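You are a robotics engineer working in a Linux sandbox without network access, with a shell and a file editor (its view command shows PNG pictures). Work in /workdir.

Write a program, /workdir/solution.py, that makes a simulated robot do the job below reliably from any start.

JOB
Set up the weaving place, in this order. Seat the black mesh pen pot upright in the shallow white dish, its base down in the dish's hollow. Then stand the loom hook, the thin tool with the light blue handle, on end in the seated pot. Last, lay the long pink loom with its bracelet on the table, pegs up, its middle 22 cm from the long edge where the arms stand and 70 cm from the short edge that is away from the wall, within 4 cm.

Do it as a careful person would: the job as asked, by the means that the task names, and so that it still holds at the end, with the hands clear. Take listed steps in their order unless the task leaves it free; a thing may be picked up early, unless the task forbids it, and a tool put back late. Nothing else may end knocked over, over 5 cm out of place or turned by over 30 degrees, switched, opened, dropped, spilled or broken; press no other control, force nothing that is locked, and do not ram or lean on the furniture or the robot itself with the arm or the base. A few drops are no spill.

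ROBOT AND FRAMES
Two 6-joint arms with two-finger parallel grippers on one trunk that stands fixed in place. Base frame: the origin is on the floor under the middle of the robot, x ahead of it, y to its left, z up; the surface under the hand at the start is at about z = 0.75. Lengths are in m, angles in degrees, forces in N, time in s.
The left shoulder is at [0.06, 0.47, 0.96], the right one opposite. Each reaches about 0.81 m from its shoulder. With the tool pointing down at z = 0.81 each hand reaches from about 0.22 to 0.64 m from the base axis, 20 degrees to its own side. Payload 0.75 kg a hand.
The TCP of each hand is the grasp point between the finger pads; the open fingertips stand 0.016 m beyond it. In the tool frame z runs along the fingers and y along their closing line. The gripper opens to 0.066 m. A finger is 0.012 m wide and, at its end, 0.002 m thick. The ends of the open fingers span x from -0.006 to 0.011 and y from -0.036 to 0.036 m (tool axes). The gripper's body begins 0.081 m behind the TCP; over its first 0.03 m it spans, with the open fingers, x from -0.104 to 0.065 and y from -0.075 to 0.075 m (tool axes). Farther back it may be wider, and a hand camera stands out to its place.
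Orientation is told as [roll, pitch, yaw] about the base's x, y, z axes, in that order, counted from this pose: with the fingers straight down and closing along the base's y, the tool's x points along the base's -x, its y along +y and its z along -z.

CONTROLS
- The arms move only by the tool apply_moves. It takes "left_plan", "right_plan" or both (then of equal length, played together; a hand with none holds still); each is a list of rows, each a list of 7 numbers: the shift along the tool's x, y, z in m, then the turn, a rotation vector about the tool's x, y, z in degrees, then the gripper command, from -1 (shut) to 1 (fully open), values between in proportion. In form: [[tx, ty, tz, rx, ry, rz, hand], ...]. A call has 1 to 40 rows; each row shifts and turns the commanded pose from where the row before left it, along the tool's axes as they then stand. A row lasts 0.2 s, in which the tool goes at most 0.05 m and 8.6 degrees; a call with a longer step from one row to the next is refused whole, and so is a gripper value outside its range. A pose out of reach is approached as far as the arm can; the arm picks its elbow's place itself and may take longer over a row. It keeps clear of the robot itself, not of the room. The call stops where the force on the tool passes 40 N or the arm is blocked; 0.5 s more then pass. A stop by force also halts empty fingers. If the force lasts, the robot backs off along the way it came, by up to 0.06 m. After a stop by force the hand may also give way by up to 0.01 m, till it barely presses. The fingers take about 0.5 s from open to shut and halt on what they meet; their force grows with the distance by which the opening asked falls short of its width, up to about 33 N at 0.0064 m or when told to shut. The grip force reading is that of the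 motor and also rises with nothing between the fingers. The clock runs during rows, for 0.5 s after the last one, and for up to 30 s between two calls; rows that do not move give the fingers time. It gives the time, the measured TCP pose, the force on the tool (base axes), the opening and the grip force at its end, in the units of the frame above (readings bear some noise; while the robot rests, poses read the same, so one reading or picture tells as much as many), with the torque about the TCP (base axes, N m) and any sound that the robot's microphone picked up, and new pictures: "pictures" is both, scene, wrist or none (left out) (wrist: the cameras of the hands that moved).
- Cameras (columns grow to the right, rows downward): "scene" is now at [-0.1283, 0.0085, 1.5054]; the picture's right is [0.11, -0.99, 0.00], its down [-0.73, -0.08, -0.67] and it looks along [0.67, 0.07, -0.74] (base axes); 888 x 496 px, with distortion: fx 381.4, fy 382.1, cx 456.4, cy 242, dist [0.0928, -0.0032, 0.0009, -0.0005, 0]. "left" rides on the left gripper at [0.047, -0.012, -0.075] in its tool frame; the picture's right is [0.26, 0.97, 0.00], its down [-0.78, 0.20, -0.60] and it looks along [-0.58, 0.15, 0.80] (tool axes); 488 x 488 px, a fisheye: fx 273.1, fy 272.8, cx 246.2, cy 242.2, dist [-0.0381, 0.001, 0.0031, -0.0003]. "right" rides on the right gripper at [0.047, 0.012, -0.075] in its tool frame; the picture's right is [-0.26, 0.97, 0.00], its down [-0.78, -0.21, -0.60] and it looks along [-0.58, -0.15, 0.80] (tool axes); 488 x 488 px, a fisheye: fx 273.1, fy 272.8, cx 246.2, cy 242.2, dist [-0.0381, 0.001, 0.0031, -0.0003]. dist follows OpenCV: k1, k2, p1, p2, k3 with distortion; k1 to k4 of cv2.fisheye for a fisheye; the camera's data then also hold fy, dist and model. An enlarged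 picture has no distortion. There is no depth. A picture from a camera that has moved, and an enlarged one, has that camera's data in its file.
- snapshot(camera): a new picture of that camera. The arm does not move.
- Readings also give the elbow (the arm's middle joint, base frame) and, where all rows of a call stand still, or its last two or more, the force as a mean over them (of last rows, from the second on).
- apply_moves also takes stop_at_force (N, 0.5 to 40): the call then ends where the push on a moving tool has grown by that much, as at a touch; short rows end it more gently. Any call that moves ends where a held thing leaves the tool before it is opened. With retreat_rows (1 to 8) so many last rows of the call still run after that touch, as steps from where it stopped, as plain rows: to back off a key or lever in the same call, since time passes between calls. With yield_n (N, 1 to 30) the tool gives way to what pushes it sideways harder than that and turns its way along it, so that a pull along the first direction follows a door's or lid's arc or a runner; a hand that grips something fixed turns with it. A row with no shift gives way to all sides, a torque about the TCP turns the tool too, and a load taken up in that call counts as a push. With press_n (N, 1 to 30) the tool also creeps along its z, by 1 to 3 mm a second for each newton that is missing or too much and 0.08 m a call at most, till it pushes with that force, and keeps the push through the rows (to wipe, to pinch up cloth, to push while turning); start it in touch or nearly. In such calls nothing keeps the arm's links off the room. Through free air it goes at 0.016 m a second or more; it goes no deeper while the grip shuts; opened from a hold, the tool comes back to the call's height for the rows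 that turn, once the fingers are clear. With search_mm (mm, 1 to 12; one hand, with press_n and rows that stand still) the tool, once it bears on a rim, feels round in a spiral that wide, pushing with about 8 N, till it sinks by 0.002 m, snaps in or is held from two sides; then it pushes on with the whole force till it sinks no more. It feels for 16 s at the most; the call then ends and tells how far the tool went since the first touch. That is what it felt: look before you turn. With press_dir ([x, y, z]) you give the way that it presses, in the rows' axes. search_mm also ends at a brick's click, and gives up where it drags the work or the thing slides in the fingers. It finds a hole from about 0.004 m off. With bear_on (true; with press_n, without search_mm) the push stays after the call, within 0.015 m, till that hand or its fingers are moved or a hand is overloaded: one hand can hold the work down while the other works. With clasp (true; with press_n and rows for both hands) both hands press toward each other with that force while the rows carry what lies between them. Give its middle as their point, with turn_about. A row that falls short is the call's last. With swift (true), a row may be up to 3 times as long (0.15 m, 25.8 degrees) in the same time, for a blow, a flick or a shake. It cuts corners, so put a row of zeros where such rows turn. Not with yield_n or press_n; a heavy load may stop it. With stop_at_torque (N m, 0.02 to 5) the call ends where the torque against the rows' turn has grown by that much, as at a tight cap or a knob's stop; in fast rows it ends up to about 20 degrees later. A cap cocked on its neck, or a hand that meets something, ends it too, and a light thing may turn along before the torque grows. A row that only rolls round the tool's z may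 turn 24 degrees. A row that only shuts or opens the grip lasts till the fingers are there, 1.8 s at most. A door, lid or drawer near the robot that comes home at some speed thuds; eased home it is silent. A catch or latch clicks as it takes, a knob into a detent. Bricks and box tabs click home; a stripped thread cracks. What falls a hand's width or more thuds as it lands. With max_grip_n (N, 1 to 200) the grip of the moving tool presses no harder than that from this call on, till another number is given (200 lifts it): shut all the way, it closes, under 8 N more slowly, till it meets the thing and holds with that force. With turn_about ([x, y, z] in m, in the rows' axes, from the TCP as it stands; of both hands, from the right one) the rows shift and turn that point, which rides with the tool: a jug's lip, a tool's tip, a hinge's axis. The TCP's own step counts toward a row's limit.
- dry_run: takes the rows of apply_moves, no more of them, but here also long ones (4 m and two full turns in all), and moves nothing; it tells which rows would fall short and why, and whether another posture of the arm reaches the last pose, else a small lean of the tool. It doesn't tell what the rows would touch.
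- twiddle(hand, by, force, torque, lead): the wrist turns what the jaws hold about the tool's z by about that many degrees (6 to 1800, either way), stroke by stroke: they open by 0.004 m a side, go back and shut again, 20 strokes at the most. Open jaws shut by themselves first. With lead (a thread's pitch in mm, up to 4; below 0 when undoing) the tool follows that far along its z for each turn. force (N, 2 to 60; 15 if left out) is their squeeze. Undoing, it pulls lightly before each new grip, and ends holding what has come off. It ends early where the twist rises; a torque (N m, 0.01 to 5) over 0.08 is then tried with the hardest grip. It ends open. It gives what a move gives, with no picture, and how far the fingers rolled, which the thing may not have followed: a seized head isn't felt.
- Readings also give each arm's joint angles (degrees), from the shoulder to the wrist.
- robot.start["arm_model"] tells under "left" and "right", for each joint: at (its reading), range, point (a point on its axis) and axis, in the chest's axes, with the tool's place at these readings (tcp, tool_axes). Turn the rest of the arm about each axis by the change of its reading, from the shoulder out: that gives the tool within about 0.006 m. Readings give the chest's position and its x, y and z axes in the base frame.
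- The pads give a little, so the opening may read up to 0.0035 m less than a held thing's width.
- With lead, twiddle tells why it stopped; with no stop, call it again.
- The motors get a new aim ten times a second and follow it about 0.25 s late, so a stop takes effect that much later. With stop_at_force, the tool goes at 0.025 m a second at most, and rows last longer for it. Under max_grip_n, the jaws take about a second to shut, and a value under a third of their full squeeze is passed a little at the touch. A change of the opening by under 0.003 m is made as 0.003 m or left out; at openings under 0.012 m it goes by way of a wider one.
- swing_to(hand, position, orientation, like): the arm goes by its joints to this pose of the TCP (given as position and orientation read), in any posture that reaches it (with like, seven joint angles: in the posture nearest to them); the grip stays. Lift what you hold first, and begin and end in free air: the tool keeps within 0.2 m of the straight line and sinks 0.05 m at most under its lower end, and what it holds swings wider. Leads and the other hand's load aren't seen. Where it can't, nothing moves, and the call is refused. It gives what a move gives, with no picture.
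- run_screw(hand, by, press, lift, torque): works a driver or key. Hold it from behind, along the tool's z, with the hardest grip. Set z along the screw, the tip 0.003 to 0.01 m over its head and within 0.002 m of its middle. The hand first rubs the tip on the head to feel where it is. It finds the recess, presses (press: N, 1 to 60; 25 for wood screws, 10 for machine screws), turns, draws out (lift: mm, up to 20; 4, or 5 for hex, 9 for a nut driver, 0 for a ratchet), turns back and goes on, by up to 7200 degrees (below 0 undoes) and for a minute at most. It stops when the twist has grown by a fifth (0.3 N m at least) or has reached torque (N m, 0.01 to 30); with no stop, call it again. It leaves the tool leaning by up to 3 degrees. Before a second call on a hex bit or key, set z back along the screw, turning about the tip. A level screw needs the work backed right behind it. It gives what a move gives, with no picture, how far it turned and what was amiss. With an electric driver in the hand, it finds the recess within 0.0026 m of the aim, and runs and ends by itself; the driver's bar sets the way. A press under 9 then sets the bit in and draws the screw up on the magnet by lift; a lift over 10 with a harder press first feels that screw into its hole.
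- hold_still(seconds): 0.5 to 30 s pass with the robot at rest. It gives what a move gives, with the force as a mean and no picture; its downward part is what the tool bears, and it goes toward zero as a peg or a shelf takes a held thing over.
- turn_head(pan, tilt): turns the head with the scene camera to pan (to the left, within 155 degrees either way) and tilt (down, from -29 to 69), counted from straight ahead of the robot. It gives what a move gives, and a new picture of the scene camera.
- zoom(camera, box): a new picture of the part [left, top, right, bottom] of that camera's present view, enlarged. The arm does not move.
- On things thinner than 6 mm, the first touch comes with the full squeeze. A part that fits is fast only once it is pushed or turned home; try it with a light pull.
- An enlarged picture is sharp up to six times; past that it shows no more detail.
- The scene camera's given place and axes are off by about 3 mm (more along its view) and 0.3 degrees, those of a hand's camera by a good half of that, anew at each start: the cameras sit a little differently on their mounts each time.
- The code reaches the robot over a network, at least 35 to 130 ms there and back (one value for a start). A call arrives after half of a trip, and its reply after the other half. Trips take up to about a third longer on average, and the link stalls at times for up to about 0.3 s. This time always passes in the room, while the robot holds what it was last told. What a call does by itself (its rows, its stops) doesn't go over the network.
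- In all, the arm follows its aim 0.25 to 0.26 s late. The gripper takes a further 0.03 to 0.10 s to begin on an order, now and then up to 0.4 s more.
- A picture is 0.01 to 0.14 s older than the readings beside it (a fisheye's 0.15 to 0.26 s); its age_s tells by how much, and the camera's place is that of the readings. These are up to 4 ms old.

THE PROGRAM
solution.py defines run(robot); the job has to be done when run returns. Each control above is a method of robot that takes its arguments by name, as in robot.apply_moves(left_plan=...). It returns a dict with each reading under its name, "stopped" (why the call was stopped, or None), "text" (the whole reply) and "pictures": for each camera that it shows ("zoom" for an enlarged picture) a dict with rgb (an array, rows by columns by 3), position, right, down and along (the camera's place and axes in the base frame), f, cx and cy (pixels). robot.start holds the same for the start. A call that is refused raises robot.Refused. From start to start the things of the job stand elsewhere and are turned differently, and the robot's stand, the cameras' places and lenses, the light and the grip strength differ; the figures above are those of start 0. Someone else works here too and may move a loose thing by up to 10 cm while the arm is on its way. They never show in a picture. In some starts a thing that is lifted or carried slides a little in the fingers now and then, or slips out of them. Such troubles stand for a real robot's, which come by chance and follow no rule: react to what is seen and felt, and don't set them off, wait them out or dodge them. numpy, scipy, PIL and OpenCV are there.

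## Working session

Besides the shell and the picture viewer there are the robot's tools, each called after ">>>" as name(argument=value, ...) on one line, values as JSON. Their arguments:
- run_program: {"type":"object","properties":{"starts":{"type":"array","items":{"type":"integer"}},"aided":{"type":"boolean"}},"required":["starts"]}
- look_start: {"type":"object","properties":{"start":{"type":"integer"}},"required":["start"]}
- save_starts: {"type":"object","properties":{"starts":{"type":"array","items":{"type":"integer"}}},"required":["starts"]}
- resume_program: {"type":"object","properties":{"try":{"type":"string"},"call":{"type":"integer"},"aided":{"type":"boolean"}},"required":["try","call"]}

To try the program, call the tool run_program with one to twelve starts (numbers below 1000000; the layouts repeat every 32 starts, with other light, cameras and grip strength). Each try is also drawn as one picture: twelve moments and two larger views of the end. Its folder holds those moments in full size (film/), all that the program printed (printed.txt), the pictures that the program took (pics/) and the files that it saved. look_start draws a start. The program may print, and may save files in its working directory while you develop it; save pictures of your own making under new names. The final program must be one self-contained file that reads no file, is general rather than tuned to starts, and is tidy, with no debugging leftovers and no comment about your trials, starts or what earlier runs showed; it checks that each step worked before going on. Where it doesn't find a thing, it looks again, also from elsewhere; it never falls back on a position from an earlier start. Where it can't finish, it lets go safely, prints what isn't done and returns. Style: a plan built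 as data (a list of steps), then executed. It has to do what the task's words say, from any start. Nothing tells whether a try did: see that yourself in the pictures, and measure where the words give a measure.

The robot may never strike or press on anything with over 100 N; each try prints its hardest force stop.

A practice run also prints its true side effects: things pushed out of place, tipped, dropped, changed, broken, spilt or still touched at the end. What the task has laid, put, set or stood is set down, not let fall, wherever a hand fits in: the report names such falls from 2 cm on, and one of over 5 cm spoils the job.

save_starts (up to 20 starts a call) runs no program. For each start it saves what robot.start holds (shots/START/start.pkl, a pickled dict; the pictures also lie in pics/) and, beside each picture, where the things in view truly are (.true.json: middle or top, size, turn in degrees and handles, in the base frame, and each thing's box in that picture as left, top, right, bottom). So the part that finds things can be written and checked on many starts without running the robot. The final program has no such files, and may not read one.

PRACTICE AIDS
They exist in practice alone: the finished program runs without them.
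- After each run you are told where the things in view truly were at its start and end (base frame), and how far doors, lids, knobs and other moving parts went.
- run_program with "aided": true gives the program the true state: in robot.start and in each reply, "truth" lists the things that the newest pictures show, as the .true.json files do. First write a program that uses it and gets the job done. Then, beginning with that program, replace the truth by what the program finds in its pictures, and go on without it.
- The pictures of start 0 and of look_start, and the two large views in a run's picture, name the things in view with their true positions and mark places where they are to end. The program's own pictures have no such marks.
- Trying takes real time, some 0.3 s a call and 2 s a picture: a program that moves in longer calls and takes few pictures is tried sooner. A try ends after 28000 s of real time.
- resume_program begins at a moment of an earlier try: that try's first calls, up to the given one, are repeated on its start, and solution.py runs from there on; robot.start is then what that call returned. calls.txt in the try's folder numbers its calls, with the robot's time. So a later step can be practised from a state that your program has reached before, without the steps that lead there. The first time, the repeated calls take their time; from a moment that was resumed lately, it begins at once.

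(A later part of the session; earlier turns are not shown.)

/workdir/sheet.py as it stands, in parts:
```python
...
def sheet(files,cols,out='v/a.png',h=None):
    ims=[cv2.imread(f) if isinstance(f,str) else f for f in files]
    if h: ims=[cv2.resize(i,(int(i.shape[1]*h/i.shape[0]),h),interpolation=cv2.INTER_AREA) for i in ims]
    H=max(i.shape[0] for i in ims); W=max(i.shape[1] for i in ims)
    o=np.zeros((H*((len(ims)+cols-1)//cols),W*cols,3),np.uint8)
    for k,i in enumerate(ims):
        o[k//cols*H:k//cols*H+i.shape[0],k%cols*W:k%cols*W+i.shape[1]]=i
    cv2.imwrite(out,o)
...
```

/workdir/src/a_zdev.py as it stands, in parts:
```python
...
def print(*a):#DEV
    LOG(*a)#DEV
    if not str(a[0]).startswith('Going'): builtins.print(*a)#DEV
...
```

>>> run_program(starts=[0,1,4,6,7,8,9,10], aided=true)

```text
start 0: the program ran to its end; ended at 261 s after 190 calls; force stops 0; side effects: none; picture: runs/012_start0/film.png
truly, at the start (base frame, m): pen pot middle [0.542, -0.006, 0.799], turned -21.0 degrees; dish top [0.36, 0.025, 0.758], turned -90.0 degrees; loom hook middle [0.328, -0.369, 0.756], turned -74.0 degrees; pot top [0.542, -0.006, 0.754], turned -21.0 degrees; pink peg loom middle [0.37, -0.118, 0.765], turned -27.0 degrees; craft table top [0.58, -0.19, 0.75], turned -90.0 degrees; starburst bracelet middle [0.37, -0.12, 0.774], turned -27.0 degrees; loom band middle [0.421, -0.256, 0.764], turned -101.0 degrees; loom band middle [0.413, -0.26, 0.761], turned -88.0 degrees; loom band middle [0.446, -0.246, 0.757], turned -81.0 degrees; loom band middle [0.444, -0.25, 0.758], turned -80.0 degrees; loom band middle [0.425, -0.292, 0.754], turned -81.0 degrees; loom band middle [0.453, -0.283, 0.754], turned -80.0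 degrees; loom band middle [0.463, -0.278, 0.753], turned -81.0 degrees; clear bead box middle [0.475, -0.295, 0.76], turned -80.0 degrees; rubber band middle [0.325, 0.102, 0.751]
truly, at the end (base frame, m): pen pot middle [0.361, 0.024, 0.814], turned -34.0 degrees; dish top [0.361, 0.024, 0.758], turned -91.0 degrees; loom hook middle [0.349, 0.022, 0.83], turned -150.0 degrees; pot top [0.362, 0.023, 0.769], turned -34.0 degrees; pink peg loom middle [0.519, -0.04, 0.765], turned -39.0 degrees; craft table top [0.58, -0.19, 0.75], turned -90.0 degrees; pencil middle [0.33, -0.53, 0.753], turned 180.0 degrees; clay pendant middle [0.388, -0.524, 0.753], turned -30.0 degrees; bead bowl middle [0.385, 0.36, 0.773], turned -90.0 degrees; felt dauber middle [0.465, -0.49, 0.782], turned -90.0 degrees; clay pendant middle [0.37, -0.604, 0.753], turned -130.0 degrees; bead scale middle [0.45, 0.535, 0.759], turned 90.0 degrees; blue lid middle [0.535, 0.385, 0.813], turned -90.0 degrees; gel pot lid middle [0.375, -0.675, 0.775], turned 90.0 degrees; pot of glazing gel middle [0.375, -0.675, 0.763], turned 90.0 degrees; tub of blue beads middle [0.535, 0.385, 0.783], turned -90.0 degrees
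truly, parts that move: bead box lid turns from 0 (shut) to 186 (open) degrees: 186 at the start, 186 to 186 on the way, 186 at the end; ink pad lid turns from 0 (shut) to 180 (open) degrees: 180 at the start, 180 to 180 on the way, 180 at the end; count key slides from 0 (shut) to 2 (open) mm: -0 at the start, -0 to -0 on the way, -0 at the end; clear key slides from 0 (shut) to 2 (open) mm: -0 at the start, -0 to -0 on the way, -0 at the end
Trouble: the hook does not hang in the fingers as it should

start 1: the program ran to its end; ended at 272 s after 200 calls; force stops 0; side effects: none; picture: runs/012_start1/film.png
truly, at the start (base frame, m): pen pot middle [0.522, 0.166, 0.799], turned 99.0 degrees; dish top [0.36, 0.025, 0.758], turned -90.0 degrees; loom hook middle [0.367, -0.431, 0.756], turned -176.0 degrees; pot top [0.522, 0.166, 0.754], turned 99.0 degrees; pink peg loom middle [0.37, -0.118, 0.765], turned -27.0 degrees; craft table top [0.58, -0.19, 0.75], turned -90.0 degrees; letter bead middle [0.414, -0.21, 0.762], turned -169.0 degrees; letter bead middle [0.404, -0.211, 0.761], turned -65.0 degrees; letter bead middle [0.422, -0.208, 0.762], turned 10.0 degrees; letter bead middle [0.398, -0.215, 0.761], turned 116.0 degrees; letter bead middle [0.416, -0.218, 0.762], turned -61.0 degrees; letter bead middle [0.408, -0.218, 0.761], turned -2.0 degrees; letter bead middle [0.409, -0.224, 0.762], turned 0.0 degrees; letter bead middle [0.4, -0.223, 0.761], turned -83.0 degrees; starburst bracelet middle [0.37, -0.12, 0.774], turned -27.0 degrees; letter bead middle [0.403, -0.23, 0.762], turned -88.0 degrees
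truly, at the end (base frame, m): pen pot middle [0.36, 0.025, 0.814], turned 72.0 degrees; dish top [0.36, 0.025, 0.758], turned -90.0 degrees; loom hook middle [0.363, 0.028, 0.829], turned -123.0 degrees; pot top [0.359, 0.025, 0.769], turned 72.0 degrees; pink peg loom middle [0.516, -0.036, 0.765], turned -39.0 degrees; craft table top [0.58, -0.19, 0.75], turned -90.0 degrees; pencil middle [0.33, -0.53, 0.753], turned 180.0 degrees; clay pendant middle [0.388, -0.524, 0.753], turned -30.0 degrees; bead bowl middle [0.385, 0.36, 0.773], turned -90.0 degrees; felt dauber middle [0.465, -0.49, 0.782], turned -90.0 degrees; clay pendant middle [0.37, -0.604, 0.753], turned -130.0 degrees; bead scale middle [0.45, 0.535, 0.759], turned 90.0 degrees; gel pot lid middle [0.375, -0.675, 0.775], turned 90.0 degrees; blue lid middle [0.535, 0.385, 0.813], turned -90.0 degrees; pot of glazing gel middle [0.375, -0.675, 0.763], turned 90.0 degrees; tub of blue beads middle [0.535, 0.385, 0.783], turned -90.0 degrees
truly, parts that move: clear key slides from 0 (shut) to 2 (open) mm: -0 at the start, -0 to -0 on the way, -0 at the end; count key slides from 0 (shut) to 2 (open) mm: -0 at the start, -0 to -0 on the way, -0 at the end
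Trouble: the hook does not hang in the fingers as it should
Trouble: the right arm stopped: stopped in row 13 (right hand): the held thing left the tool; the commanded pose is now the measured one
Trouble: the right arm stopped: stopped in row 5 (right hand): the held thing left the tool; the commanded pose is now the measured one

start 4: the program ran to its end; ended at 156 s after 118 calls; force stops 0; side effects: none; picture: runs/012_start4/film.png
truly, at the start (base frame, m): pen pot middle [0.607, 0.052, 0.799], turned 35.0 degrees; dish top [0.36, 0.025, 0.758], turned -90.0 degrees; loom hook middle [0.34, -0.365, 0.756], turned 88.0 degrees; pink peg loom middle [0.37, -0.118, 0.765], turned -27.0 degrees; craft table top [0.58, -0.19, 0.75], turned -90.0 degrees; starburst bracelet middle [0.37, -0.12, 0.774], turned -27.0 degrees; bead scale middle [0.45, 0.535, 0.759], turned 90.0 degrees; bead scale tare button middle [0.536, 0.59, 0.769], slid to -0.0 (shut 0.0, open 0.002); clear bead box middle [0.475, -0.295, 0.76], turned -80.0 degrees; bead dish middle [0.36, 0.025, 0.762], turned -90.0 degrees; dial middle [0.66, 0.59, 0.798], turned to 0.0 degrees (shut 0.0, open 355.0); bead box lid middle [0.614, -0.27, 0.759], turned to 186.0 degrees (shut 0.0, open 186.0); blue lid middle [0.535, 0.385, 0.813], turned -90.0 degrees; kitchen timer middle [0.66, 0.59, 0.767], turned 90.0 degrees; bead bowl middle [0.385, 0.36, 0.773], turned -90.0 degrees; felt dauber middle [0.465, -0.49, 0.782], turned -90.0 degrees
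truly, at the end (base frame, m): pen pot middle [0.36, 0.025, 0.814], turned 26.0 degrees; dish top [0.36, 0.025, 0.758], turned -91.0 degrees; loom hook middle [0.356, 0.029, 0.828], turned -49.0 degrees; pot top [0.357, 0.024, 0.769], turned 26.0 degrees; pink peg loom middle [0.514, -0.034, 0.765], turned -36.0 degrees; craft table top [0.58, -0.19, 0.75], turned -90.0 degrees; pencil middle [0.33, -0.53, 0.753], turned 180.0 degrees; clay pendant middle [0.388, -0.524, 0.753], turned -30.0 degrees; bead bowl middle [0.385, 0.36, 0.773], turned -90.0 degrees; felt dauber middle [0.465, -0.49, 0.782], turned -90.0 degrees; clay pendant middle [0.37, -0.604, 0.753], turned -130.0 degrees; bead scale middle [0.45, 0.535, 0.759], turned 90.0 degrees; gel pot lid middle [0.375, -0.675, 0.775], turned 90.0 degrees; blue lid middle [0.535, 0.385, 0.813], turned -90.0 degrees; pot of glazing gel middle [0.375, -0.675, 0.763], turned 90.0 degrees; loom band middle [0.425, -0.292, 0.754], turned -81.0 degrees
truly, parts that move: bead scale tare button slides from 0 (shut) to 2 (open) mm: -0 at the start, -0 to -0 on the way, -0 at the end; dial turns from 0 (shut) to 355 (open) degrees: 0 at the start, 0 to 0 on the way, 0 at the end; bead box lid turns from 0 (shut) to 186 (open) degrees: 186 at the start, 186 to 186 on the way, 186 at the end; count key slides from 0 (shut) to 2 (open) mm: -0 at the start, -0 to -0 on the way, -0 at the end; clear key slides from 0 (shut) to 2 (open) mm: -0 at the start, -0 to -0 on the way, -0 at the end; ink pad lid turns from 0 (shut) to 180 (open) degrees: 180 at the start, 180 to 180 on the way, 180 at the end

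start 6: the program ran to its end; ended at 526 s after 352 calls; force stops 0; side effects: loom hook on the floor; loom hook was dropped, not set down; picture: runs/012_start6/film.png
truly, at the start (base frame, m): pen pot middle [0.603, 0.067, 0.799], turned 75.0 degrees; dish top [0.41, 0.025, 0.758], turned -90.0 degrees; loom hook middle [0.39, -0.352, 0.756], turned -90.0 degrees; pot top [0.603, 0.067, 0.754], turned 75.0 degrees; pink peg loom middle [0.42, -0.118, 0.765], turned -27.0 degrees; craft table top [0.63, -0.19, 0.75], turned -90.0 degrees; starburst bracelet middle [0.42, -0.12, 0.774], turned -27.0 degrees; loom band middle [0.471, -0.256, 0.764], turned -101.0 degrees; loom band middle [0.463, -0.26, 0.761], turned -88.0 degrees; loom band middle [0.487, -0.211, 0.756], turned -82.0 degrees; loom band middle [0.496, -0.246, 0.757], turned -81.0 degrees; loom band middle [0.495, -0.25, 0.758], turned -80.0 degrees; loom band middle [0.467, -0.285, 0.753], turned -80.0 degrees; loom band middle [0.475, -0.292, 0.754], turned -81.0 degrees; letter bead middle [0.467, -0.311, 0.755], turned 54.0 degrees; loom band middle [0.503, -0.283, 0.754], turned -80.0 degrees
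truly, at the end (base frame, m): pen pot middle [0.435, 0.067, 0.814], turned 70.0 degrees; dish top [0.435, 0.067, 0.758], turned -88.0 degrees; loom hook middle [0.433, -0.093, 0.006], turned -17.0 degrees; pot top [0.435, 0.067, 0.769], turned 70.0 degrees; pink peg loom middle [0.421, -0.118, 0.765], turned -28.0 degrees; craft table top [0.63, -0.19, 0.75], turned -90.0 degrees; pencil middle [0.38, -0.53, 0.753], turned 180.0 degrees; clay pendant middle [0.438, -0.524, 0.753], turned -30.0 degrees; bead bowl middle [0.435, 0.36, 0.773], turned -90.0 degrees; clay pendant middle [0.42, -0.604, 0.753], turned -130.0 degrees; felt dauber middle [0.515, -0.49, 0.782], turned -90.0 degrees; bead scale middle [0.5, 0.535, 0.759], turned 90.0 degrees; gel pot lid middle [0.425, -0.675, 0.775], turned 90.0 degrees; pot of glazing gel middle [0.425, -0.675, 0.763], turned 90.0 degrees; blue lid middle [0.585, 0.385, 0.813], turned -90.0 degrees; rubber band middle [0.377, 0.217, 0.751]
truly, parts that move: count key slides from 0 (shut) to 2 (open) mm: -0 at the start, -0 to -0 on the way, -0 at the end; clear key slides from 0 (shut) to 2 (open) mm: -0 at the start, -0 to -0 on the way, -0 at the end; ink pad lid turns from 0 (shut) to 180 (open) degrees: 180 at the start, 180 to 180 on the way, 180 at the end
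Trouble: the hook does not hang in the fingers as it should
Trouble: the right arm stopped: stopped in row 5 (right hand): the held thing left the tool; the commanded pose is now the measured one
Trouble: the hook does not hang in the fingers as it should
Trouble: the hook does not hang in the fingers as it should
Trouble: the hook does not hang in the fingers as it should
Trouble: the right arm stopped: out of reach
Trouble: the hook is not to be seen
Trouble: the hook is not to be seen
Trouble: the hook is not to be seen
Trouble: the hook is not to be seen
Not done: stand the loom hook in the pot.
Not done: lay the loom in its place.

start 7: the program ran to its end; ended at 590 s after 373 calls; force stops 0; side effects: none; picture: runs/012_start7/film.png
truly, at the start (base frame, m): pen pot middle [0.485, -0.101, 0.799], turned -62.0 degrees; dish top [0.31, 0.025, 0.758], turned -90.0 degrees; loom hook middle [0.29, -0.352, 0.756], turned -90.0 degrees; pot top [0.485, -0.101, 0.754], turned -62.0 degrees; pink peg loom middle [0.32, -0.118, 0.765], turned -27.0 degrees; craft table top [0.53, -0.19, 0.75], turned -90.0 degrees; count key middle [0.384, 0.148, 0.78], slid to -0.0 (shut 0.0, open 0.002); bead dish middle [0.31, 0.025, 0.762], turned -90.0 degrees; clear key middle [0.386, 0.18, 0.78], slid to -0.0 (shut 0.0, open 0.002); rubber band middle [0.304, 0.102, 0.751]; band counter middle [0.37, 0.16, 0.764], turned 90.0 degrees; rubber band middle [0.304, 0.124, 0.751]; rubber band middle [0.275, 0.102, 0.751]; rubber band middle [0.278, 0.124, 0.751]; rubber band middle [0.303, 0.145, 0.751]; rubber band middle [0.276, 0.147, 0.751]
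truly, at the end (base frame, m): pen pot middle [0.311, 0.025, 0.814], turned -33.0 degrees; dish top [0.311, 0.025, 0.758], turned -90.0 degrees; loom hook middle [0.315, -0.336, 0.756], turned -67.0 degrees; pot top [0.311, 0.026, 0.769], turned -33.0 degrees; pink peg loom middle [0.321, -0.118, 0.765], turned -27.0 degrees; craft table top [0.53, -0.19, 0.75], turned -90.0 degrees; pencil middle [0.28, -0.53, 0.753], turned 180.0 degrees; felt dauber middle [0.415, -0.49, 0.782], turned -90.0 degrees; clay pendant middle [0.338, -0.524, 0.753], turned -30.0 degrees; bead bowl middle [0.335, 0.36, 0.773], turned -90.0 degrees; bead scale middle [0.4, 0.535, 0.759], turned 90.0 degrees; blue lid middle [0.485, 0.385, 0.813], turned -90.0 degrees; letter bead middle [0.392, -0.391, 0.755], turned -96.0 degrees; letter bead middle [0.38, -0.373, 0.755], turned 179.0 degrees; clay pendant middle [0.32, -0.604, 0.753], turned -130.0 degrees; letter bead middle [0.391, -0.381, 0.755], turned 32.0 degrees
truly, parts that move: count key slides from 0 (shut) to 2 (open) mm: -0 at the start, -0 to -0 on the way, -0 at the end; clear key slides from 0 (shut) to 2 (open) mm: -0 at the start, -0 to -0 on the way, -0 at the end; ink pad lid turns from 0 (shut) to 180 (open) degrees: 180 at the start, 180 to 180 on the way, 180 at the end
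Trouble: the pot is no longer where it was
Trouble: the hook does not hang in the fingers as it should
Trouble: the hook does not hang in the fingers as it should
Trouble: the hook does not hang in the fingers as it should
Trouble: the hook does not hang in the fingers as it should
Trouble: the hook does not hang in the fingers as it should
Trouble: the hook does not hang in the fingers as it should
Trouble: the right arm stopped: stopped in row 6 (right hand): the held thing left the tool; the commanded pose is now the measured one
Trouble: the hook does not hang in the fingers as it should
Trouble: the right arm stopped: stopped in row 8 (right hand): the held thing left the tool; the commanded pose is now the measured one
Trouble: the hook does not hang in the fingers as it should
Not done: stand the loom hook in the pot.
Not done: lay the loom in its place.

start 8: the program ran to its end; ended at 378 s after 257 calls; force stops 0; side effects: none; picture: runs/012_start8/film.png
truly, at the start (base frame, m): pen pot middle [0.57, 0.033, 0.799], turned 123.0 degrees; dish top [0.36, 0.025, 0.758], turned -90.0 degrees; loom hook middle [0.336, -0.37, 0.756], turned -116.0 degrees; pot top [0.57, 0.033, 0.754], turned 123.0 degrees; pink peg loom middle [0.37, -0.118, 0.765], turned -27.0 degrees; craft table top [0.58, -0.19, 0.75], turned -90.0 degrees; bead scale middle [0.45, 0.535, 0.759], turned 90.0 degrees; bead scale tare button middle [0.536, 0.59, 0.769], slid to -0.0 (shut 0.0, open 0.002); starburst bracelet middle [0.37, -0.12, 0.774], turned -27.0 degrees; dial middle [0.66, 0.59, 0.798], turned to 0.0 degrees (shut 0.0, open 355.0); blue lid middle [0.535, 0.385, 0.813], turned -90.0 degrees; kitchen timer middle [0.66, 0.59, 0.767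], turned 90.0 degrees; bead bowl middle [0.385, 0.36, 0.773], turned -90.0 degrees; tub of blue beads middle [0.535, 0.385, 0.783], turned -90.0 degrees; clear bead box middle [0.475, -0.295, 0.76], turned -80.0 degrees; bead dish middle [0.36, 0.025, 0.762], turned -90.0 degrees
truly, at the end (base frame, m): pen pot middle [0.36, 0.025, 0.814], turned 77.0 degrees; dish top [0.36, 0.025, 0.758], turned -90.0 degrees; loom hook middle [0.357, 0.031, 0.828], turned -37.0 degrees; pot top [0.36, 0.025, 0.769], turned 77.0 degrees; pink peg loom middle [0.517, -0.046, 0.765], turned -42.0 degrees; craft table top [0.58, -0.19, 0.75], turned -90.0 degrees; pencil middle [0.33, -0.53, 0.753], turned 180.0 degrees; clay pendant middle [0.388, -0.524, 0.753], turned -30.0 degrees; bead bowl middle [0.385, 0.36, 0.773], turned -90.0 degrees; felt dauber middle [0.465, -0.49, 0.782], turned -90.0 degrees; clay pendant middle [0.37, -0.604, 0.753], turned -130.0 degrees; bead scale middle [0.45, 0.535, 0.759], turned 90.0 degrees; gel pot lid middle [0.375, -0.675, 0.775], turned 90.0 degrees; blue lid middle [0.535, 0.385, 0.813], turned -90.0 degrees; pot of glazing gel middle [0.375, -0.675, 0.763], turned 90.0 degrees; tub of blue beads middle [0.535, 0.385, 0.783], turned -90.0 degrees
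truly, parts that move: bead scale tare button slides from 0 (shut) to 2 (open) mm: -0 at the start, -0 to -0 on the way, -0 at the end; dial turns from 0 (shut) to 355 (open) degrees: 0 at the start, 0 to 0 on the way, 0 at the end; count key slides from 0 (shut) to 2 (open) mm: -0 at the start, -0 to -0 on the way, -0 at the end; clear key slides from 0 (shut) to 2 (open) mm: -0 at the start, -0 to -0 on the way, -0 at the end; ink pad lid turns from 0 (shut) to 180 (open) degrees: 180 at the start, 180 to 180 on the way, 180 at the end
Trouble: the pot does not hang in the fingers as it should
Trouble: the pot does not hang in the fingers as it should
Trouble: the hook does not hang in the fingers as it should
Trouble: the hook does not hang in the fingers as it should

start 9: the program ran to its end; ended at 154 s after 120 calls; force stops 0; side effects: none; picture: runs/012_start9/film.png
truly, at the start (base frame, m): pen pot middle [0.565, -0.083, 0.799], turned 63.0 degrees; dish top [0.36, 0.025, 0.758], turned -90.0 degrees; loom hook middle [0.34, -0.352, 0.756], turned -90.0 degrees; pot top [0.565, -0.083, 0.754], turned 63.0 degrees; pink peg loom middle [0.37, -0.118, 0.765], turned -27.0 degrees; craft table top [0.58, -0.19, 0.75], turned -90.0 degrees; bead dish middle [0.36, 0.025, 0.762], turned -90.0 degrees; count key middle [0.434, 0.148, 0.78], slid to -0.0 (shut 0.0, open 0.002); rubber band middle [0.354, 0.102, 0.751]; rubber band middle [0.325, 0.102, 0.751]; rubber band middle [0.354, 0.124, 0.751]; rubber band middle [0.328, 0.124, 0.751]; clear key middle [0.436, 0.18, 0.78], slid to -0.0 (shut 0.0, open 0.002); band counter middle [0.42, 0.16, 0.764], turned 90.0 degrees; rubber band middle [0.353, 0.145, 0.751]; rubber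 band middle [0.326, 0.147, 0.751]
truly, at the end (base frame, m): pen pot middle [0.36, 0.025, 0.814], turned 90.0 degrees; dish top [0.36, 0.025, 0.758], turned -90.0 degrees; loom hook middle [0.353, 0.026, 0.828], turned -35.0 degrees; pot top [0.361, 0.026, 0.769], turned 90.0 degrees; pink peg loom middle [0.52, -0.046, 0.765], turned -43.0 degrees; craft table top [0.58, -0.19, 0.75], turned -90.0 degrees; pencil middle [0.33, -0.53, 0.753], turned 180.0 degrees; clay pendant middle [0.388, -0.524, 0.753], turned -30.0 degrees; bead bowl middle [0.385, 0.36, 0.773], turned -90.0 degrees; felt dauber middle [0.465, -0.49, 0.782], turned -90.0 degrees; clay pendant middle [0.37, -0.604, 0.753], turned -130.0 degrees; bead scale middle [0.45, 0.535, 0.759], turned 90.0 degrees; letter bead middle [0.428, -0.375, 0.755], turned 179.0 degrees; letter bead middle [0.441, -0.393, 0.755], turned -96.0 degrees; letter bead middle [0.44, -0.383, 0.755], turned 32.0 degrees; letter bead middle [0.437, -0.374, 0.755], turned 55.0 degrees
truly, parts that move: count key slides from 0 (shut) to 2 (open) mm: -0 at the start, -0 to -0 on the way, -0 at the end; clear key slides from 0 (shut) to 2 (open) mm: -0 at the start, -0 to -0 on the way, -0 at the end; ink pad lid turns from 0 (shut) to 180 (open) degrees: 180 at the start, 180 to 180 on the way, 180 at the end; bead box lid turns from 0 (shut) to 186 (open) degrees: 186 at the start, 186 to 186 on the way, 186 at the end

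start 10: the program ran to its end; ended at 682 s after 452 calls; force stops 0; side effects: none; picture: runs/012_start10/film.png
truly, at the start (base frame, m): pen pot middle [0.59, 0.043, 0.799], turned -63.0 degrees; dish top [0.41, 0.025, 0.758], turned -90.0 degrees; loom hook middle [0.39, -0.352, 0.756], turned -90.0 degrees; pink peg loom middle [0.42, -0.118, 0.765], turned -27.0 degrees; craft table top [0.63, -0.19, 0.75], turned -90.0 degrees; starburst bracelet middle [0.42, -0.12, 0.774], turned -27.0 degrees; bead scale middle [0.5, 0.535, 0.759], turned 90.0 degrees; clear bead box middle [0.525, -0.295, 0.76], turned -80.0 degrees; bead scale tare button middle [0.586, 0.59, 0.769], slid to -0.0 (shut 0.0, open 0.002); bead dish middle [0.41, 0.025, 0.762], turned -90.0 degrees; bead bowl middle [0.435, 0.36, 0.773], turned -90.0 degrees; felt dauber middle [0.515, -0.49, 0.782], turned -90.0 degrees; bead box lid middle [0.664, -0.27, 0.759], turned to 186.0 degrees (shut 0.0, open 186.0); rubber band middle [0.375, 0.102, 0.751]; rubber band middle [0.404, 0.102, 0.751]; blue lid middle [0.585, 0.385, 0.813], turned -90.0 degrees
truly, at the end (base frame, m): pen pot middle [0.41, 0.025, 0.814], turned -77.0 degrees; dish top [0.41, 0.025, 0.758], turned -90.0 degrees; loom hook middle [0.414, -0.343, 0.756], turned -87.0 degrees; pot top [0.41, 0.025, 0.769], turned -77.0 degrees; pink peg loom middle [0.42, -0.119, 0.765], turned -27.0 degrees; craft table top [0.63, -0.19, 0.75], turned -90.0 degrees; pencil middle [0.38, -0.53, 0.753], turned 180.0 degrees; clay pendant middle [0.438, -0.525, 0.753], turned -30.0 degrees; bead bowl middle [0.435, 0.36, 0.773], turned -90.0 degrees; clay pendant middle [0.42, -0.604, 0.753], turned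 -130.0 degrees; felt dauber middle [0.515, -0.49, 0.782], turned -90.0 degrees; gel pot lid middle [0.425, -0.675, 0.775], turned 90.0 degrees; bead scale middle [0.5, 0.535, 0.759], turned 90.0 degrees; pot of glazing gel middle [0.425, -0.675, 0.763], turned 90.0 degrees; blue lid middle [0.585, 0.385, 0.813], turned -90.0 degrees; rubber band middle [0.377, 0.217, 0.751]
truly, parts that move: bead scale tare button slides from 0 (shut) to 2 (open) mm: -0 at the start, -0 to -0 on the way, -0 at the end; bead box lid turns from 0 (shut) to 186 (open) degrees: 186 at the start, 186 to 186 on the way, 186 at the end; count key slides from 0 (shut) to 2 (open) mm: -0 at the start, -0 to -0 on the way, -0 at the end; clear key slides from 0 (shut) to 2 (open) mm: -0 at the start, -0 to -0 on the way, -0 at the end; ink pad lid turns from 0 (shut) to 180 (open) degrees: 180 at the start, 180 to 180 on the way, 180 at the end
Trouble: the hook does not hang in the fingers as it should
Trouble: the hook does not hang in the fingers as it should
Trouble: the hook does not hang in the fingers as it should
Trouble: the hook does not hang in the fingers as it should
Trouble: the hook does not hang in the fingers as it should
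Trouble: the hook does not hang in the fingers as it should
Trouble: the hook does not hang in the fingers as it should
Trouble: the hook does not hang in the fingers as it should
Trouble: the hook does not hang in the fingers as it should
Trouble: the hook does not hang in the fingers as it should
Trouble: the hook does not hang in the fingers as it should
Not done: stand the loom hook in the pot.
Not done: lay the loom in its place.
```

```bash
cd /workdir; for s in 0 1 6 10; do echo == $s; grep -A200 "Going to stand" runs/012_start$s/log.txt | grep -E "TRUTH|ways|Trouble|closed|STOP|Going" | cut -c1-170 | head -32; done
```

```text
== 0
Going to stand the loom hook in the pot.
   closed 0.011 33.0
   TRUTH held hook by tool est-true [-14.8  13.2   8.8] tilt 90 yaw -33.0 [0.878, 1.021]
   ways [ 0.166 -0.106 -0.98 ] None
Trouble: the hook does not hang in the fingers as it should
Going to stand the loom hook in the pot.
   closed 0.011 33.3
   TRUTH held hook by tool est-true [-35.2 -26.4  -3.5] tilt 113 yaw 48.0 [0.905, 1.018]
   TRUTH held hook seen est-true [-12.    0.4  14.4] tilt 113 yaw 48.0 [0.905, 1.018]
   ways [ 0.166 -0.101 -0.981] [ 0.502  0.512 -0.697]
   TRUTH held hook by tool est-true [ -6.  -25.2   8. ] tilt 104 yaw 54.0 [0.815, 0.951]
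   TRUTH held hook seen est-true [-0.9  2.4  2.7] tilt 104 yaw 54.0 [0.815, 0.951]
   ways [ 0.174 -0.1   -0.98 ] [ 0.489  0.219 -0.844]
   TRUTH hook down est-true [-23.8 -34.8 -22.6] tilt 130 yaw 57.0 [0.811, 0.916]
Going to seat the pen pot in the dish.
   closed 0.007 32.8
   TRUTH held pot est-true [ 2.6  2.3 -1.5] tilt 3 yaw -32.0 [0.807, 0.911]
   TRUTH held pot est-true [3.  1.4 0.8] tilt 0 yaw -35.0 [0.795, 0.894]
   TRUTH held pot est-true [2.2 1.2 1.3] tilt 0 yaw -34.0 [0.778, 0.877]
   TRUTH pot down est-true [2.3 1.3 0.2] tilt 0 yaw -34.0 [0.766, 0.864]
Going to lay the loom in its place.
   closed 0.046 33.1
   TRUTH loom over goal est-true [4.7 5.8 5. ] tilt 1 yaw -37.0 [0.775, 0.805]
   TRUTH loom down est-true [2.7 2.8 0. ] tilt 0 yaw -39.0 [0.75, 0.78]
== 1
Going to stand the loom hook in the pot.
   closed 0.011 32.4
   TRUTH held hook by tool est-true [ 41.3 -20.5   6.1] tilt 90 yaw -21.0 [0.879, 1.023]
   ways [ 0.164 -0.102 -0.981] None
Trouble: the hook does not hang in the fingers as it should
Going to stand the loom hook in the pot.
   closed 0.011 33.0
   TRUTH held hook by tool est-true [ 40.7 -21.2   8. ] tilt 90 yaw -20.0 [0.877, 1.021]
   TRUTH held hook seen est-true [ 22.5   3.4 -17.4] tilt 90 yaw -20.0 [0.877, 1.021]
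   ways [ 0.167 -0.101 -0.981] [ 0.334 -0.046 -0.941]
   TRUTH held hook by tool est-true [ 18.6   3.5 -16.1] tilt 83 yaw -100.0 [0.832, 0.977]
   TRUTH held hook seen est-true [ 15.    3.5 -15. ] tilt 83 yaw -100.0 [0.832, 0.977]
   ways [ 0.168 -0.105 -0.98 ] [ 0.086 -0.094 -0.992]
   TRUTH hook down est-true [ 20.4   0.8 -17.3] tilt 85 yaw -65.0 [0.783, 0.928]
Going to lay the loom in its place.
   closed 0.046 32.7
   STOP [('stopped', 'stopped in row 13 (right hand): the held thing left the tool; the commanded pose is now the measured one'), ('time', 184.7), ('right_position', [0.5
Trouble: the right arm stopped: stopped in row 13 (right hand): the held thing left the tool; the commanded pose is now the measured one
Going to lay the loom in its place.
   closed 0.046 33.1
   STOP [('stopped', 'stopped in row 5 (right hand): the held thing left the tool; the commanded pose is now the measured one'), ('time', 219.8), ('right_position', [0.49
Trouble: the right arm stopped: stopped in row 5 (right hand): the held thing left the tool; the commanded pose is now the measured one
Going to lay the loom in its place.
   closed 0.046 32.9
   TRUTH loom over goal est-true [11.4  3.4  5. ] tilt 0 yaw -40.0 [0.775, 0.806]
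   TRUTH loom down est-true [8.4 2.4 0. ] tilt 0 yaw -39.0 [0.75, 0.78]
== 6
Going to stand the loom hook in the pot.
   closed 0.011 28.0
   TRUTH held hook by tool est-true [-10.4   6.9   7.4] tilt 91 yaw -28.0 [0.877, 1.021]
   ways [ 0.153 -0.119 -0.981] None
Trouble: the hook does not hang in the fingers as it should
Going to stand the loom hook in the pot.
   closed 0.011 27.8
   STOP [('stopped', 'stopped in row 5 (right hand): the held thing left the tool; the commanded pose is now the measured one'), ('time', 129.3), ('right_position', [0.39
Trouble: the right arm stopped: stopped in row 5 (right hand): the held thing left the tool; the commanded pose is now the measured one
Going to stand the loom hook in the pot.
   closed 0.011 27.6
   TRUTH held hook by tool est-true [-10.5   6.6   7.3] tilt 78 yaw -22.0 [0.878, 1.021]
   ways [ 0.158 -0.125 -0.979] None
Trouble: the hook does not hang in the fingers as it should
Going to stand the loom hook in the pot.
   closed 0.011 28.3
   TRUTH held hook by tool est-true [-9.7  7.5  6.4] tilt 78 yaw -27.0 [0.878, 1.021]
   ways [ 0.16  -0.117 -0.98 ] None
Trouble: the hook does not hang in the fingers as it should
Going to stand the loom hook in the pot.
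   closed 0.011 27.7
   TRUTH held hook by tool est-true [-7.5 10.   6.5] tilt 78 yaw -45.0 [0.878, 1.021]
   ways [ 0.162 -0.122 -0.979] None
Trouble: the hook does not hang in the fingers as it should
Going to stand the loom hook in the pot.
   closed 0.011 27.8
   TRUTH held hook by tool est-true [-34.2 -42.  -15.7] tilt 51 yaw 51.0 [0.924, 1.019]
   TRUTH held hook seen est-true [ -5.  -35.1  11.2] tilt 51 yaw 51.0 [0.924, 1.019]
   ways [ 0.154 -0.115 -0.981] [ 0.662 -0.517 -0.543]
   TRUTH held hook by tool est-true [ -9.9 -32.  -13.8] tilt 92 yaw 75.0 [0.868, 0.935]
   TRUTH held hook seen est-true [ -5.7 -48.1  15.6] tilt 92 yaw 75.0 [0.868, 0.935]
   ways [ 0.154 -0.112 -0.982] [ 0.467 -0.809 -0.358]
== 10
Going to stand the loom hook in the pot.
   closed 0.01 24.7
   TRUTH held hook by tool est-true [-1.  12.8 -2.8] tilt 90 yaw -36.0 [0.888, 1.031]
   TRUTH held hook seen est-true [5.9 4.5 1.7] tilt 90 yaw -36.0 [0.888, 1.032]
   ways [ 0.163 -0.116 -0.98 ] [ 0.191 -0.088 -0.978]
   TRUTH held hook by tool est-true [5.4 4.5 2. ] tilt 88 yaw -47.0 [0.815, 0.959]
   ways [ 0.159 -0.112 -0.981] None
Trouble: the hook does not hang in the fingers as it should
Going to stand the loom hook in the pot.
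   closed 0.01 24.8
   TRUTH held hook by tool est-true [-0.7 13.4 -0.8] tilt 89 yaw -38.0 [0.887, 1.031]
   TRUTH held hook seen est-true [5.5 4.6 3. ] tilt 89 yaw -38.0 [0.887, 1.031]
   ways [ 0.156 -0.115 -0.981] [ 0.184 -0.089 -0.979]
   TRUTH held hook by tool est-true [4.8 4.6 2.2] tilt 88 yaw -46.0 [0.816, 0.96]
   ways [ 0.164 -0.11  -0.98 ] None
Trouble: the hook does not hang in the fingers as it should
Going to stand the loom hook in the pot.
   closed 0.011 25.2
   TRUTH held hook by tool est-true [-0.5 12.5 -0.3] tilt 90 yaw -37.0 [0.887, 1.03]
   TRUTH held hook seen est-true [5.7 4.1 3. ] tilt 90 yaw -37.0 [0.887, 1.03]
   ways [ 0.156 -0.112 -0.981] [ 0.191 -0.084 -0.978]
   TRUTH held hook by tool est-true [5.  5.2 2.7] tilt 87 yaw -49.0 [0.815, 0.959]
   ways [ 0.16  -0.114 -0.981] None
Trouble: the hook does not hang in the fingers as it should
Going to stand the loom hook in the pot.
   closed 0.011 25.0
   TRUTH held hook by tool est-true [-0.8 12.8 -1.1] tilt 90 yaw -37.0 [0.887, 1.031]
   TRUTH held hook seen est-true [5.4 4.2 2.6] tilt 90 yaw -37.0 [0.887, 1.031]
   ways [ 0.154 -0.113 -0.982] [ 0.184 -0.09  -0.979]
   TRUTH held hook by tool est-true [4.2 5.6 2.7] tilt 88 yaw -46.0 [0.815, 0.959]
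   ways [ 0.164 -0.114 -0.98 ] None
Trouble: the hook does not hang in the fingers as it should
```

```bash
cd /workdir && grep -A32 "Going to stand" runs/012_start1/log.txt | head -22 | cut -c1-170; ls runs/012_start1/pics | grep png | tr '\n' ' '; cat sheet.py
```

```text
Going to stand the loom hook in the pot.
   hook votes -20.816 -19.326 0.089
   move 59.1 right [ 0.373 -0.433  0.99 ] [0.  0.  3.7] err [-0.6 -0.2  0.8] [ 0.2 -0.1  0.2] open 0.028
   move 61.3 right [ 0.428 -0.426  0.868] [0.  0.  3.7] err [-0.2  1.8  1.1] [ 0.2  0.  -0.1] open 0.028
   look right True [0. 0. 0.] [0. 0. 0.]
   move 65.0 right [ 0.428 -0.426  0.808] [-0.9 -5.9  8.7] err [1.2 0.2 0.2] [-0.   0.3  0.1] open 0.028
   look right True [ 7.918 -2.923  2.315] [ 5.942 -0.484 -8.847]
   move 67.6 right [ 0.429 -0.426  0.796] [-0.2 -5.2 10. ] err [ 0.3 -1.5 -0.2] [ 0.   0.1 -0.1] open 0.028
   move 69.0 right [ 0.429 -0.426  0.776] [-0.2 -5.2 10. ] err [ 1.4 -0.5  1.5] [0.3 0.2 0.4] open 0.028
   move 70.4 right [ 0.429 -0.426  0.766] [-0.2 -5.2 10. ] err [ 1.  -0.3  0.7] [0.2 0.2 0.2] open 0.028
   touched -1.311 [0.55, -1.67, 8.37]
   move 71.6 right [ 0.429 -0.426  0.769] [-0.2 -5.2 10. ] err [-1.8 -0.1 -1.7] [-0.7 -0.1 -0.5] open 0.028
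   move 72.8 right [ 0.429 -0.426  0.769] [-0.2 -5.2 10. ] err [-1.  -0.4 -1.5] [-0.4  0.  -0.1] open 0.028
   move 74.0 right [ 0.429 -0.426  0.769] [-0.2 -5.2 10. ] err [-0.9 -0.4 -1.2] [-0.4  0.   0.1] open 0.028
   closed 0.011 32.4
   move 77.8 right [ 0.43  -0.426  0.858] [-0.2 -0.  10. ] err [ 1.3 -0.2 -2.1] [-0.  -0.1 -0.2] open 0.011
   move 83.3 right [ 0.356 -0.068  1.009] [91.9  0.  -1.6] err [-0.3 -0.8 -0.5] [-0.3  0.1 -0.2] open 0.011
   move 85.7 right [0.339 0.029 1.009] [90.4  0.  -1.6] err [ 0.3 -0.3 -0.9] [-0.1 -0.2  0.2] open 0.011
   TRUTH held hook by tool est-true [ 41.3 -20.5   6.1] tilt 90 yaw -21.0 [0.879, 1.023]
   ways [ 0.164 -0.102 -0.981] None
Trouble: the hook does not hang in the fingers as it should
   move 87.3 right [0.339 0.029 1.009] [90.4  0.  -1.6] err [-0.5  0.7 -1.4] [-0.4  0.   0. ] open 0.011
000_left.png 000_right.png 000_scene.png 003_scene.png 005_scene.png 006_zoom.png 007_zoom.png 008_zoom.png 009_zoom.png 013_left.png 014_zoom.png 017_left.png 018_zoom.png 025_left.png 026_zoom.png 027_scene.png 031_left.png 032_zoom.png 033_scene.png 035_left.png 036_zoom.png 037_scene.png 040_scene.png 047_scene.png 049_scene.png 050_zoom.png 051_zoom.png 052_zoom.png 053_zoom.png 054_zoom.png 058_right.png 061_right.png 075_zoom.png 076_scene.png 087_scene.png 089_scene.png 090_zoom.png 091_zoom.png 092_zoom.png 093_zoom.png 094_zoom.png 098_right.png 100_right.png 112_zoom.png 113_scene.png 114_scene.png 116_zoom.png 117_scene.png 118_scene.png 121_scene.png 128_scene.png 130_scene.png 131_zoom.png 132_zoom.png 133_zoom.png 134_zoom.png 135_zoom.png 139_right.png 141_right.png 158_scene.png 160_scene.png 161_zoom.png 162_zoom.png 163_zoom.png 164_zoom.png 165_zoom.png 168_right.png 171_right.png 185_scene.png 187_scene.png 188_zoom.png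 189_zoom.png 190_zoom.png 191_zoom.png 192_zoom.png 195_right.png 198_right.png 206_right.png 207_scene.png 210_scene.png 216_scene.png 218_scene.png 219_zoom.png 220_zoom.png 221_zoom.png 222_zoom.png 223_zoom.png import sys,cv2,numpy as np
def sheet(files,cols,out='v/a.png',h=None):
    ims=[cv2.imread(f) if isinstance(f,str) else f for f in files]
    if h: ims=[cv2.resize(i,(int(i.shape[1]*h/i.shape[0]),h),interpolation=cv2.INTER_AREA) for i in ims]
    H=max(i.shape[0] for i in ims); W=max(i.shape[1] for i in ims)
    o=np.zeros((H*((len(ims)+cols-1)//cols),W*cols,3),np.uint8)
    for k,i in enumerate(ims):
        o[k//cols*H:k//cols*H+i.shape[0],k%cols*W:k%cols*W+i.shape[1]]=i
    cv2.imwrite(out,o)
if __name__=='__main__':
    sheet(sys.argv[3:],int(sys.argv[2]),sys.argv[1])
```

```bash
cd /workdir && python -c "
from sheet import sheet
p='runs/012_start1/pics/'
sheet([p+'075_zoom.png',p+'061_right.png',p+'112_zoom.png',p+'116_zoom.png'],4,'v/a.png',h=480)"; grep -h "look " runs/012_start*/log.txt | awk '{print}' | sed 's/.*\] \[/[/' | python -c "
import sys,numpy as np
v=np.array([[float(x) for x in l.strip().strip('[]').split()] for l in sys.stdin]); print(len(v),np.abs(v).max(0),v.std(0))"; for s in 0 1 4 6 7 8 9 10; do echo $s; grep "look right" runs/012_start$s/log.txt | sed -n '2p;4p;6p;8p' | cut -c1-100; done
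```

```text
165 [ 5.984  3.256 10.562] [1.60535596 1.05518882 4.00067163]
0
   look right True [-3.165 -4.336  2.136] [-1.263  0.131  3.978]
   look right True [-2.699 -4.757  1.796] [-1.187  0.197  4.073]
   look right True [-2.84  -2.785  4.497] [-2.01   0.111  3.678]
   look right True [0.174 0.215 3.639] [-1.883  0.684  4.05 ]
1
   look right True [ 7.918 -2.923  2.315] [ 5.942 -0.484 -8.847]
   look right True [ 5.358 -3.407  0.005] [ 5.984  0.043 -8.83 ]
   look right True [ 6.606  1.073 -3.715] [ 4.328  1.118 -9.84 ]
   look right True [ 8.696  1.826 -3.04 ] [ 5.611  0.497 -8.35 ]
4
   look right True [ 4.642 -0.398  1.345] [ 2.718 -1.726  2.707]
   look right True [4.461 2.241 1.171] [ 1.773 -1.391  2.446]
6
   look right True [ 1.092  1.83  -0.062] [-0.833  0.458  1.955]
   look right True [ 1.022  1.473 -0.089] [-0.788  0.463  1.971]
   look right True [1.312 1.511 0.316] [-0.801  0.566  2.007]
   look right True [1.265 1.53  0.291] [-0.786  0.487  1.986]
7
   look right True [ 1.855  6.277 -0.778] [ 0.532 -0.58  -3.815]
   look right True [ 2.082  5.874 -0.689] [ 0.604 -0.543 -3.682]
   look right True [ 2.083  6.04  -0.942] [ 0.515 -0.472 -3.798]
   look right True [2.999 4.531 0.268] [ 0.19  -0.518 -3.886]
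8
   look right True [-4.932 -5.558  0.065] [-1.503  0.909  2.524]
   look right True [-4.915 -5.782 -0.102] [-1.484  0.961  2.55 ]
   look right True [-5.047 -5.704  0.037] [-1.468  0.987  2.54 ]
   look right True [-6.99  -5.096  0.047] [-1.509  0.668  2.561]
9
   look right True [ 0.582  4.318 -0.625] [ 1.466  0.168 -0.097]
   look right True [ 0.663  4.789 -0.816] [ 1.215  0.209 -0.329]
   look right True [1.793 3.002 0.708] [ 1.443  0.284 -0.047]
   look right True [ 1.28   1.423 -0.077] [ 1.369  0.55  -0.456]
10
   look right True [ 7.032 -1.484  0.151] [-1.431 -1.251  6.082]
   look right True [ 6.984 -1.127  0.076] [-1.637 -1.176  6.019]
   look right True [12.113 -2.31   0.962] [-2.047  1.191  6.032]
   look right True [10.483 -2.026  0.917] [-1.882  0.473  5.996]
```

View /workdir/v/a.png

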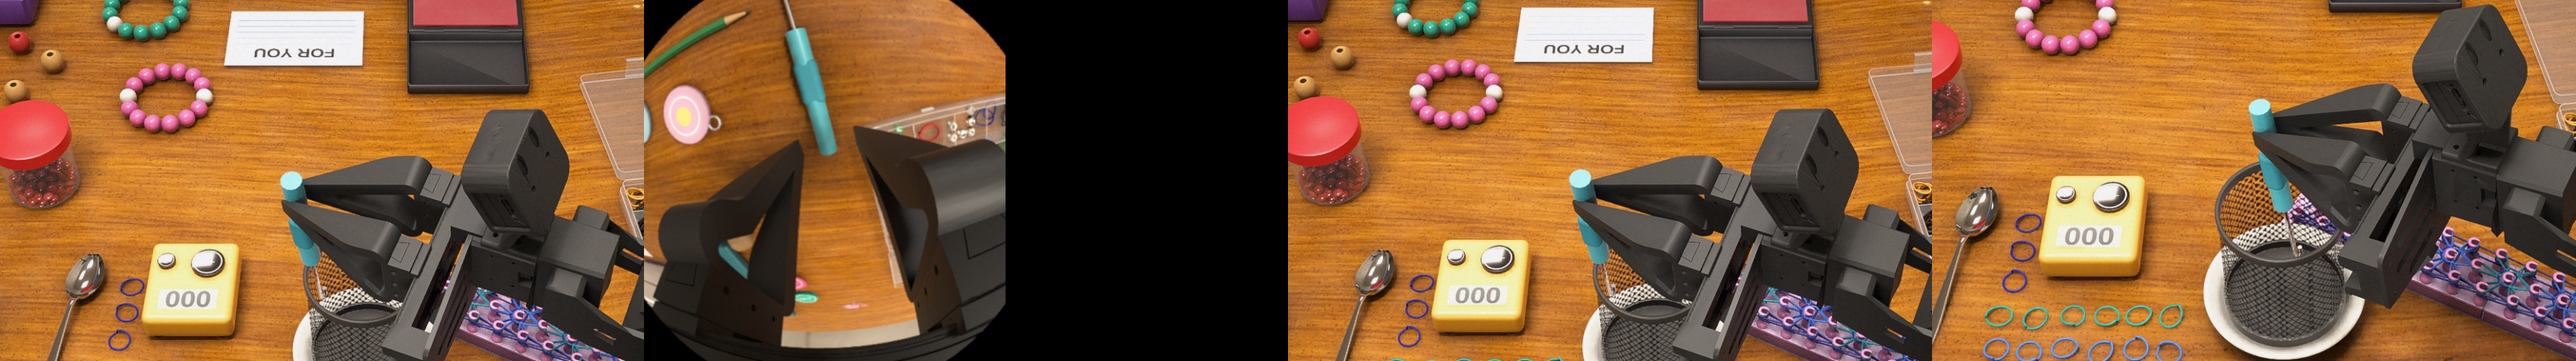

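```bash
cd /workdir && for s in 1 6 7; do echo == $s; grep -B3 -A1 "STOP" runs/012_start$s/log.txt | grep -v Trouble | sed "s/('stopped', 'stopped in //; s/; the commanded pose is now the measured one')//" | cut -c1-250; done; echo; grep -E "TRUTH held hook|ways" runs/012_start7/log.txt | head -12;  grep -E -B2 "pot does not" runs/012_start8/log.txt | cut -c1-200
```

```text
== 1
   closed 0.046 32.7
   move 179.6 right [ 0.386 -0.128  0.773] [18.  -9.3 -7.7] err [ 0.9 -0.5 -1.6] [-0.2 -0.  -0.2] open 0.046
   move 181.2 right [ 0.386 -0.128  0.799] [18.  -9.3 -7.7] err [-0.5 -0.8 -4.2] [-0.6  0.   0.1] open 0.046
   STOP [row 13 (right hand): the held thing left the tool, ('time', 184.7), ('right_position', [0.5195, -0.0467, 0.8027]), ('right_orientation', [6.8, -18.3, 38.4]), ('right_wrist_force', [7.5, 5.3, 0.1]), ('right_mean force', [-17.91, -15.33, 2.45]
--
   move 214.8 right [ 0.495 -0.053  0.771] [16.8 -9.4 -4.9] err [-0.7 -1.1 -1.6] [-0.3  0.3  0. ] open 0.065
   move 215.9 right [ 0.495 -0.053  0.771] [16.8 -9.4 -4.9] err [0.8 0.4 1.4] [0.1 0.2 0. ] open 0.065
   closed 0.046 33.1
   STOP [row 5 (right hand): the held thing left the tool, ('time', 219.8), ('right_position', [0.4908, -0.0604, 0.8034]), ('right_orientation', [7.9, -17.3, 45.3]), ('right_wrist_force', [-9.8, -8.7, -0.8]), ('right_mean force', [-1.0, -0.38, -9.02]
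== 6
   touched -0.939 [2.86, 2.2, 5.85]
   move 125.7 right [ 0.398 -0.294  0.769] [  0.5   0.6 -64.5] err [-0.5 -0.5 -0.3] [-0.2  0.   0.3] open 0.028
   closed 0.011 27.8
   STOP [row 5 (right hand): the held thing left the tool, ('time', 129.3), ('right_position', [0.3972, -0.2946, 0.8341]), ('right_orientation', [-0.5, 0.3, 92.0]), ('right_wrist_force', [2.2, 0.5, 0.3]), ('right_torque', [0.01, 0.06, -0.05]), ('righ
--
   move 338.0 right [0.39  0.008 0.857] [116.4   0.   89.1] err [3.1 0.2 8.5] [1.1 0.4 0.2] open 0.011
   move 340.2 right [0.39  0.008 0.845] [116.4   0.   89.1] err [ 2.5  1.8 19. ] [ 2.7  0.3 -1.1] open 0.011
   TRUTH hook down est-true [  0.5 -34.  -38.4] tilt 122 yaw 90.0 [0.858, 0.937]
   STOP [('stopped', None), ('time', 342.1), ('right_position', [0.3918, 0.0084, 0.8651]), ('right_orientation', [119.3, -1.7, -35.8]), ('right_wrist_force', [0.7, -0.3, -0.8]), ('right_mean force', [-0.53, -0.06, -0.1]), ('right_torque', [0.36, -0.1
== 7
   touched -2.305 [-8.21, -5.01, 6.08]
   move 424.9 right [ 0.317 -0.301  0.768] [ -0.3  -0.6 -52.1] err [ 0.7 -0.1 -1. ] [-0.3  0.   0.1] open 0.028
   closed 0.011 23.7
   STOP [row 6 (right hand): the held thing left the tool, ('time', 428.7), ('right_position', [0.3188, -0.3047, 0.8425]), ('right_orientation', [0.7, 0.0, 84.7]), ('right_wrist_force', [-3.7, -2.7, 0.2]), ('right_torque', [0.03, -0.21, 0.06]), ('rig
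--
   move 514.9 right [ 0.316 -0.295  0.768] [ -0.2  -0.6 -83.1] err [-0.4 -1.8 -1.6] [-0.4 -0.  -0.2] open 0.028
   move 516.1 right [ 0.316 -0.295  0.768] [ -0.2  -0.6 -83.1] err [-1.  -0.6 -1.5] [-0.3 -0.  -0. ] open 0.028
   closed 0.011 23.9
   STOP [row 8 (right hand): the held thing left the tool, ('time', 520.1), ('right_position', [0.3149, -0.298, 0.8561]), ('right_orientation', [0.4, 0.2, 117.3]), ('right_wrist_force', [-1.4, -1.1, -0.4]), ('right_mean force', [0.08, -0.71, -9.0]), 

   TRUTH held hook by tool est-true [ 2.7 -4.2  7.3] tilt 94 yaw -5.0 [0.878, 1.022]
   ways [ 0.175 -0.092 -0.98 ] None
   TRUTH held hook by tool est-true [ 2.7 -4.   3.3] tilt 93 yaw -5.0 [0.88, 1.025]
   ways [ 0.174 -0.096 -0.98 ] None
   TRUTH held hook by tool est-true [ 4.6 -0.4  4.8] tilt 90 yaw -26.0 [0.881, 1.025]
   ways [ 0.17  -0.091 -0.981] None
   TRUTH held hook by tool est-true [ 4.4 -0.3  5.9] tilt 89 yaw -27.0 [0.88, 1.024]
   ways [ 0.177 -0.095 -0.98 ] None
   TRUTH held hook by tool est-true [ 2.3 -3.4  5.5] tilt 92 yaw -12.0 [0.88, 1.024]
   ways [ 0.169 -0.092 -0.981] None
   TRUTH held hook by tool est-true [ 3.3 -2.6  5.7] tilt 92 yaw -14.0 [0.881, 1.025]
   ways [ 0.177 -0.09  -0.98 ] None
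   trace_pot [1.7 1.8 1.1] [0.33 0.25 0.19 0.29 0.33 0.35] [-0.4 -0.4 -0.1] [ 0.4 -0.5]
   trace_pot [1.7 0.9 0.6 1.7 1.3 1.1 0.9 0.8 0.9 0.8 0.8 0.8] [0.31 0.25 0.21 0.29 0.33 0.35] [ 0.8 -2.  -5.8] [ 0.4 -0.5]
Trouble: the pot does not hang in the fingers as it should
--
   trace_pot [1.7 1.7 1.1] [0.32 0.26 0.25 0.32 0.26 0.29] [-0.1 -0.9 -0.1] [ 0.5 -0.1]
   trace_pot [1.7 1.7 0.9 1.7 1.7 1.1 0.8 0.8 1.  0.8 0.6 0.9] [0.33 0.25 0.26 0.31 0.25 0.32] [ 1.  -2.4 -5.7] [ 0.5 -0.1]
Trouble: the pot does not hang in the fingers as it should
```

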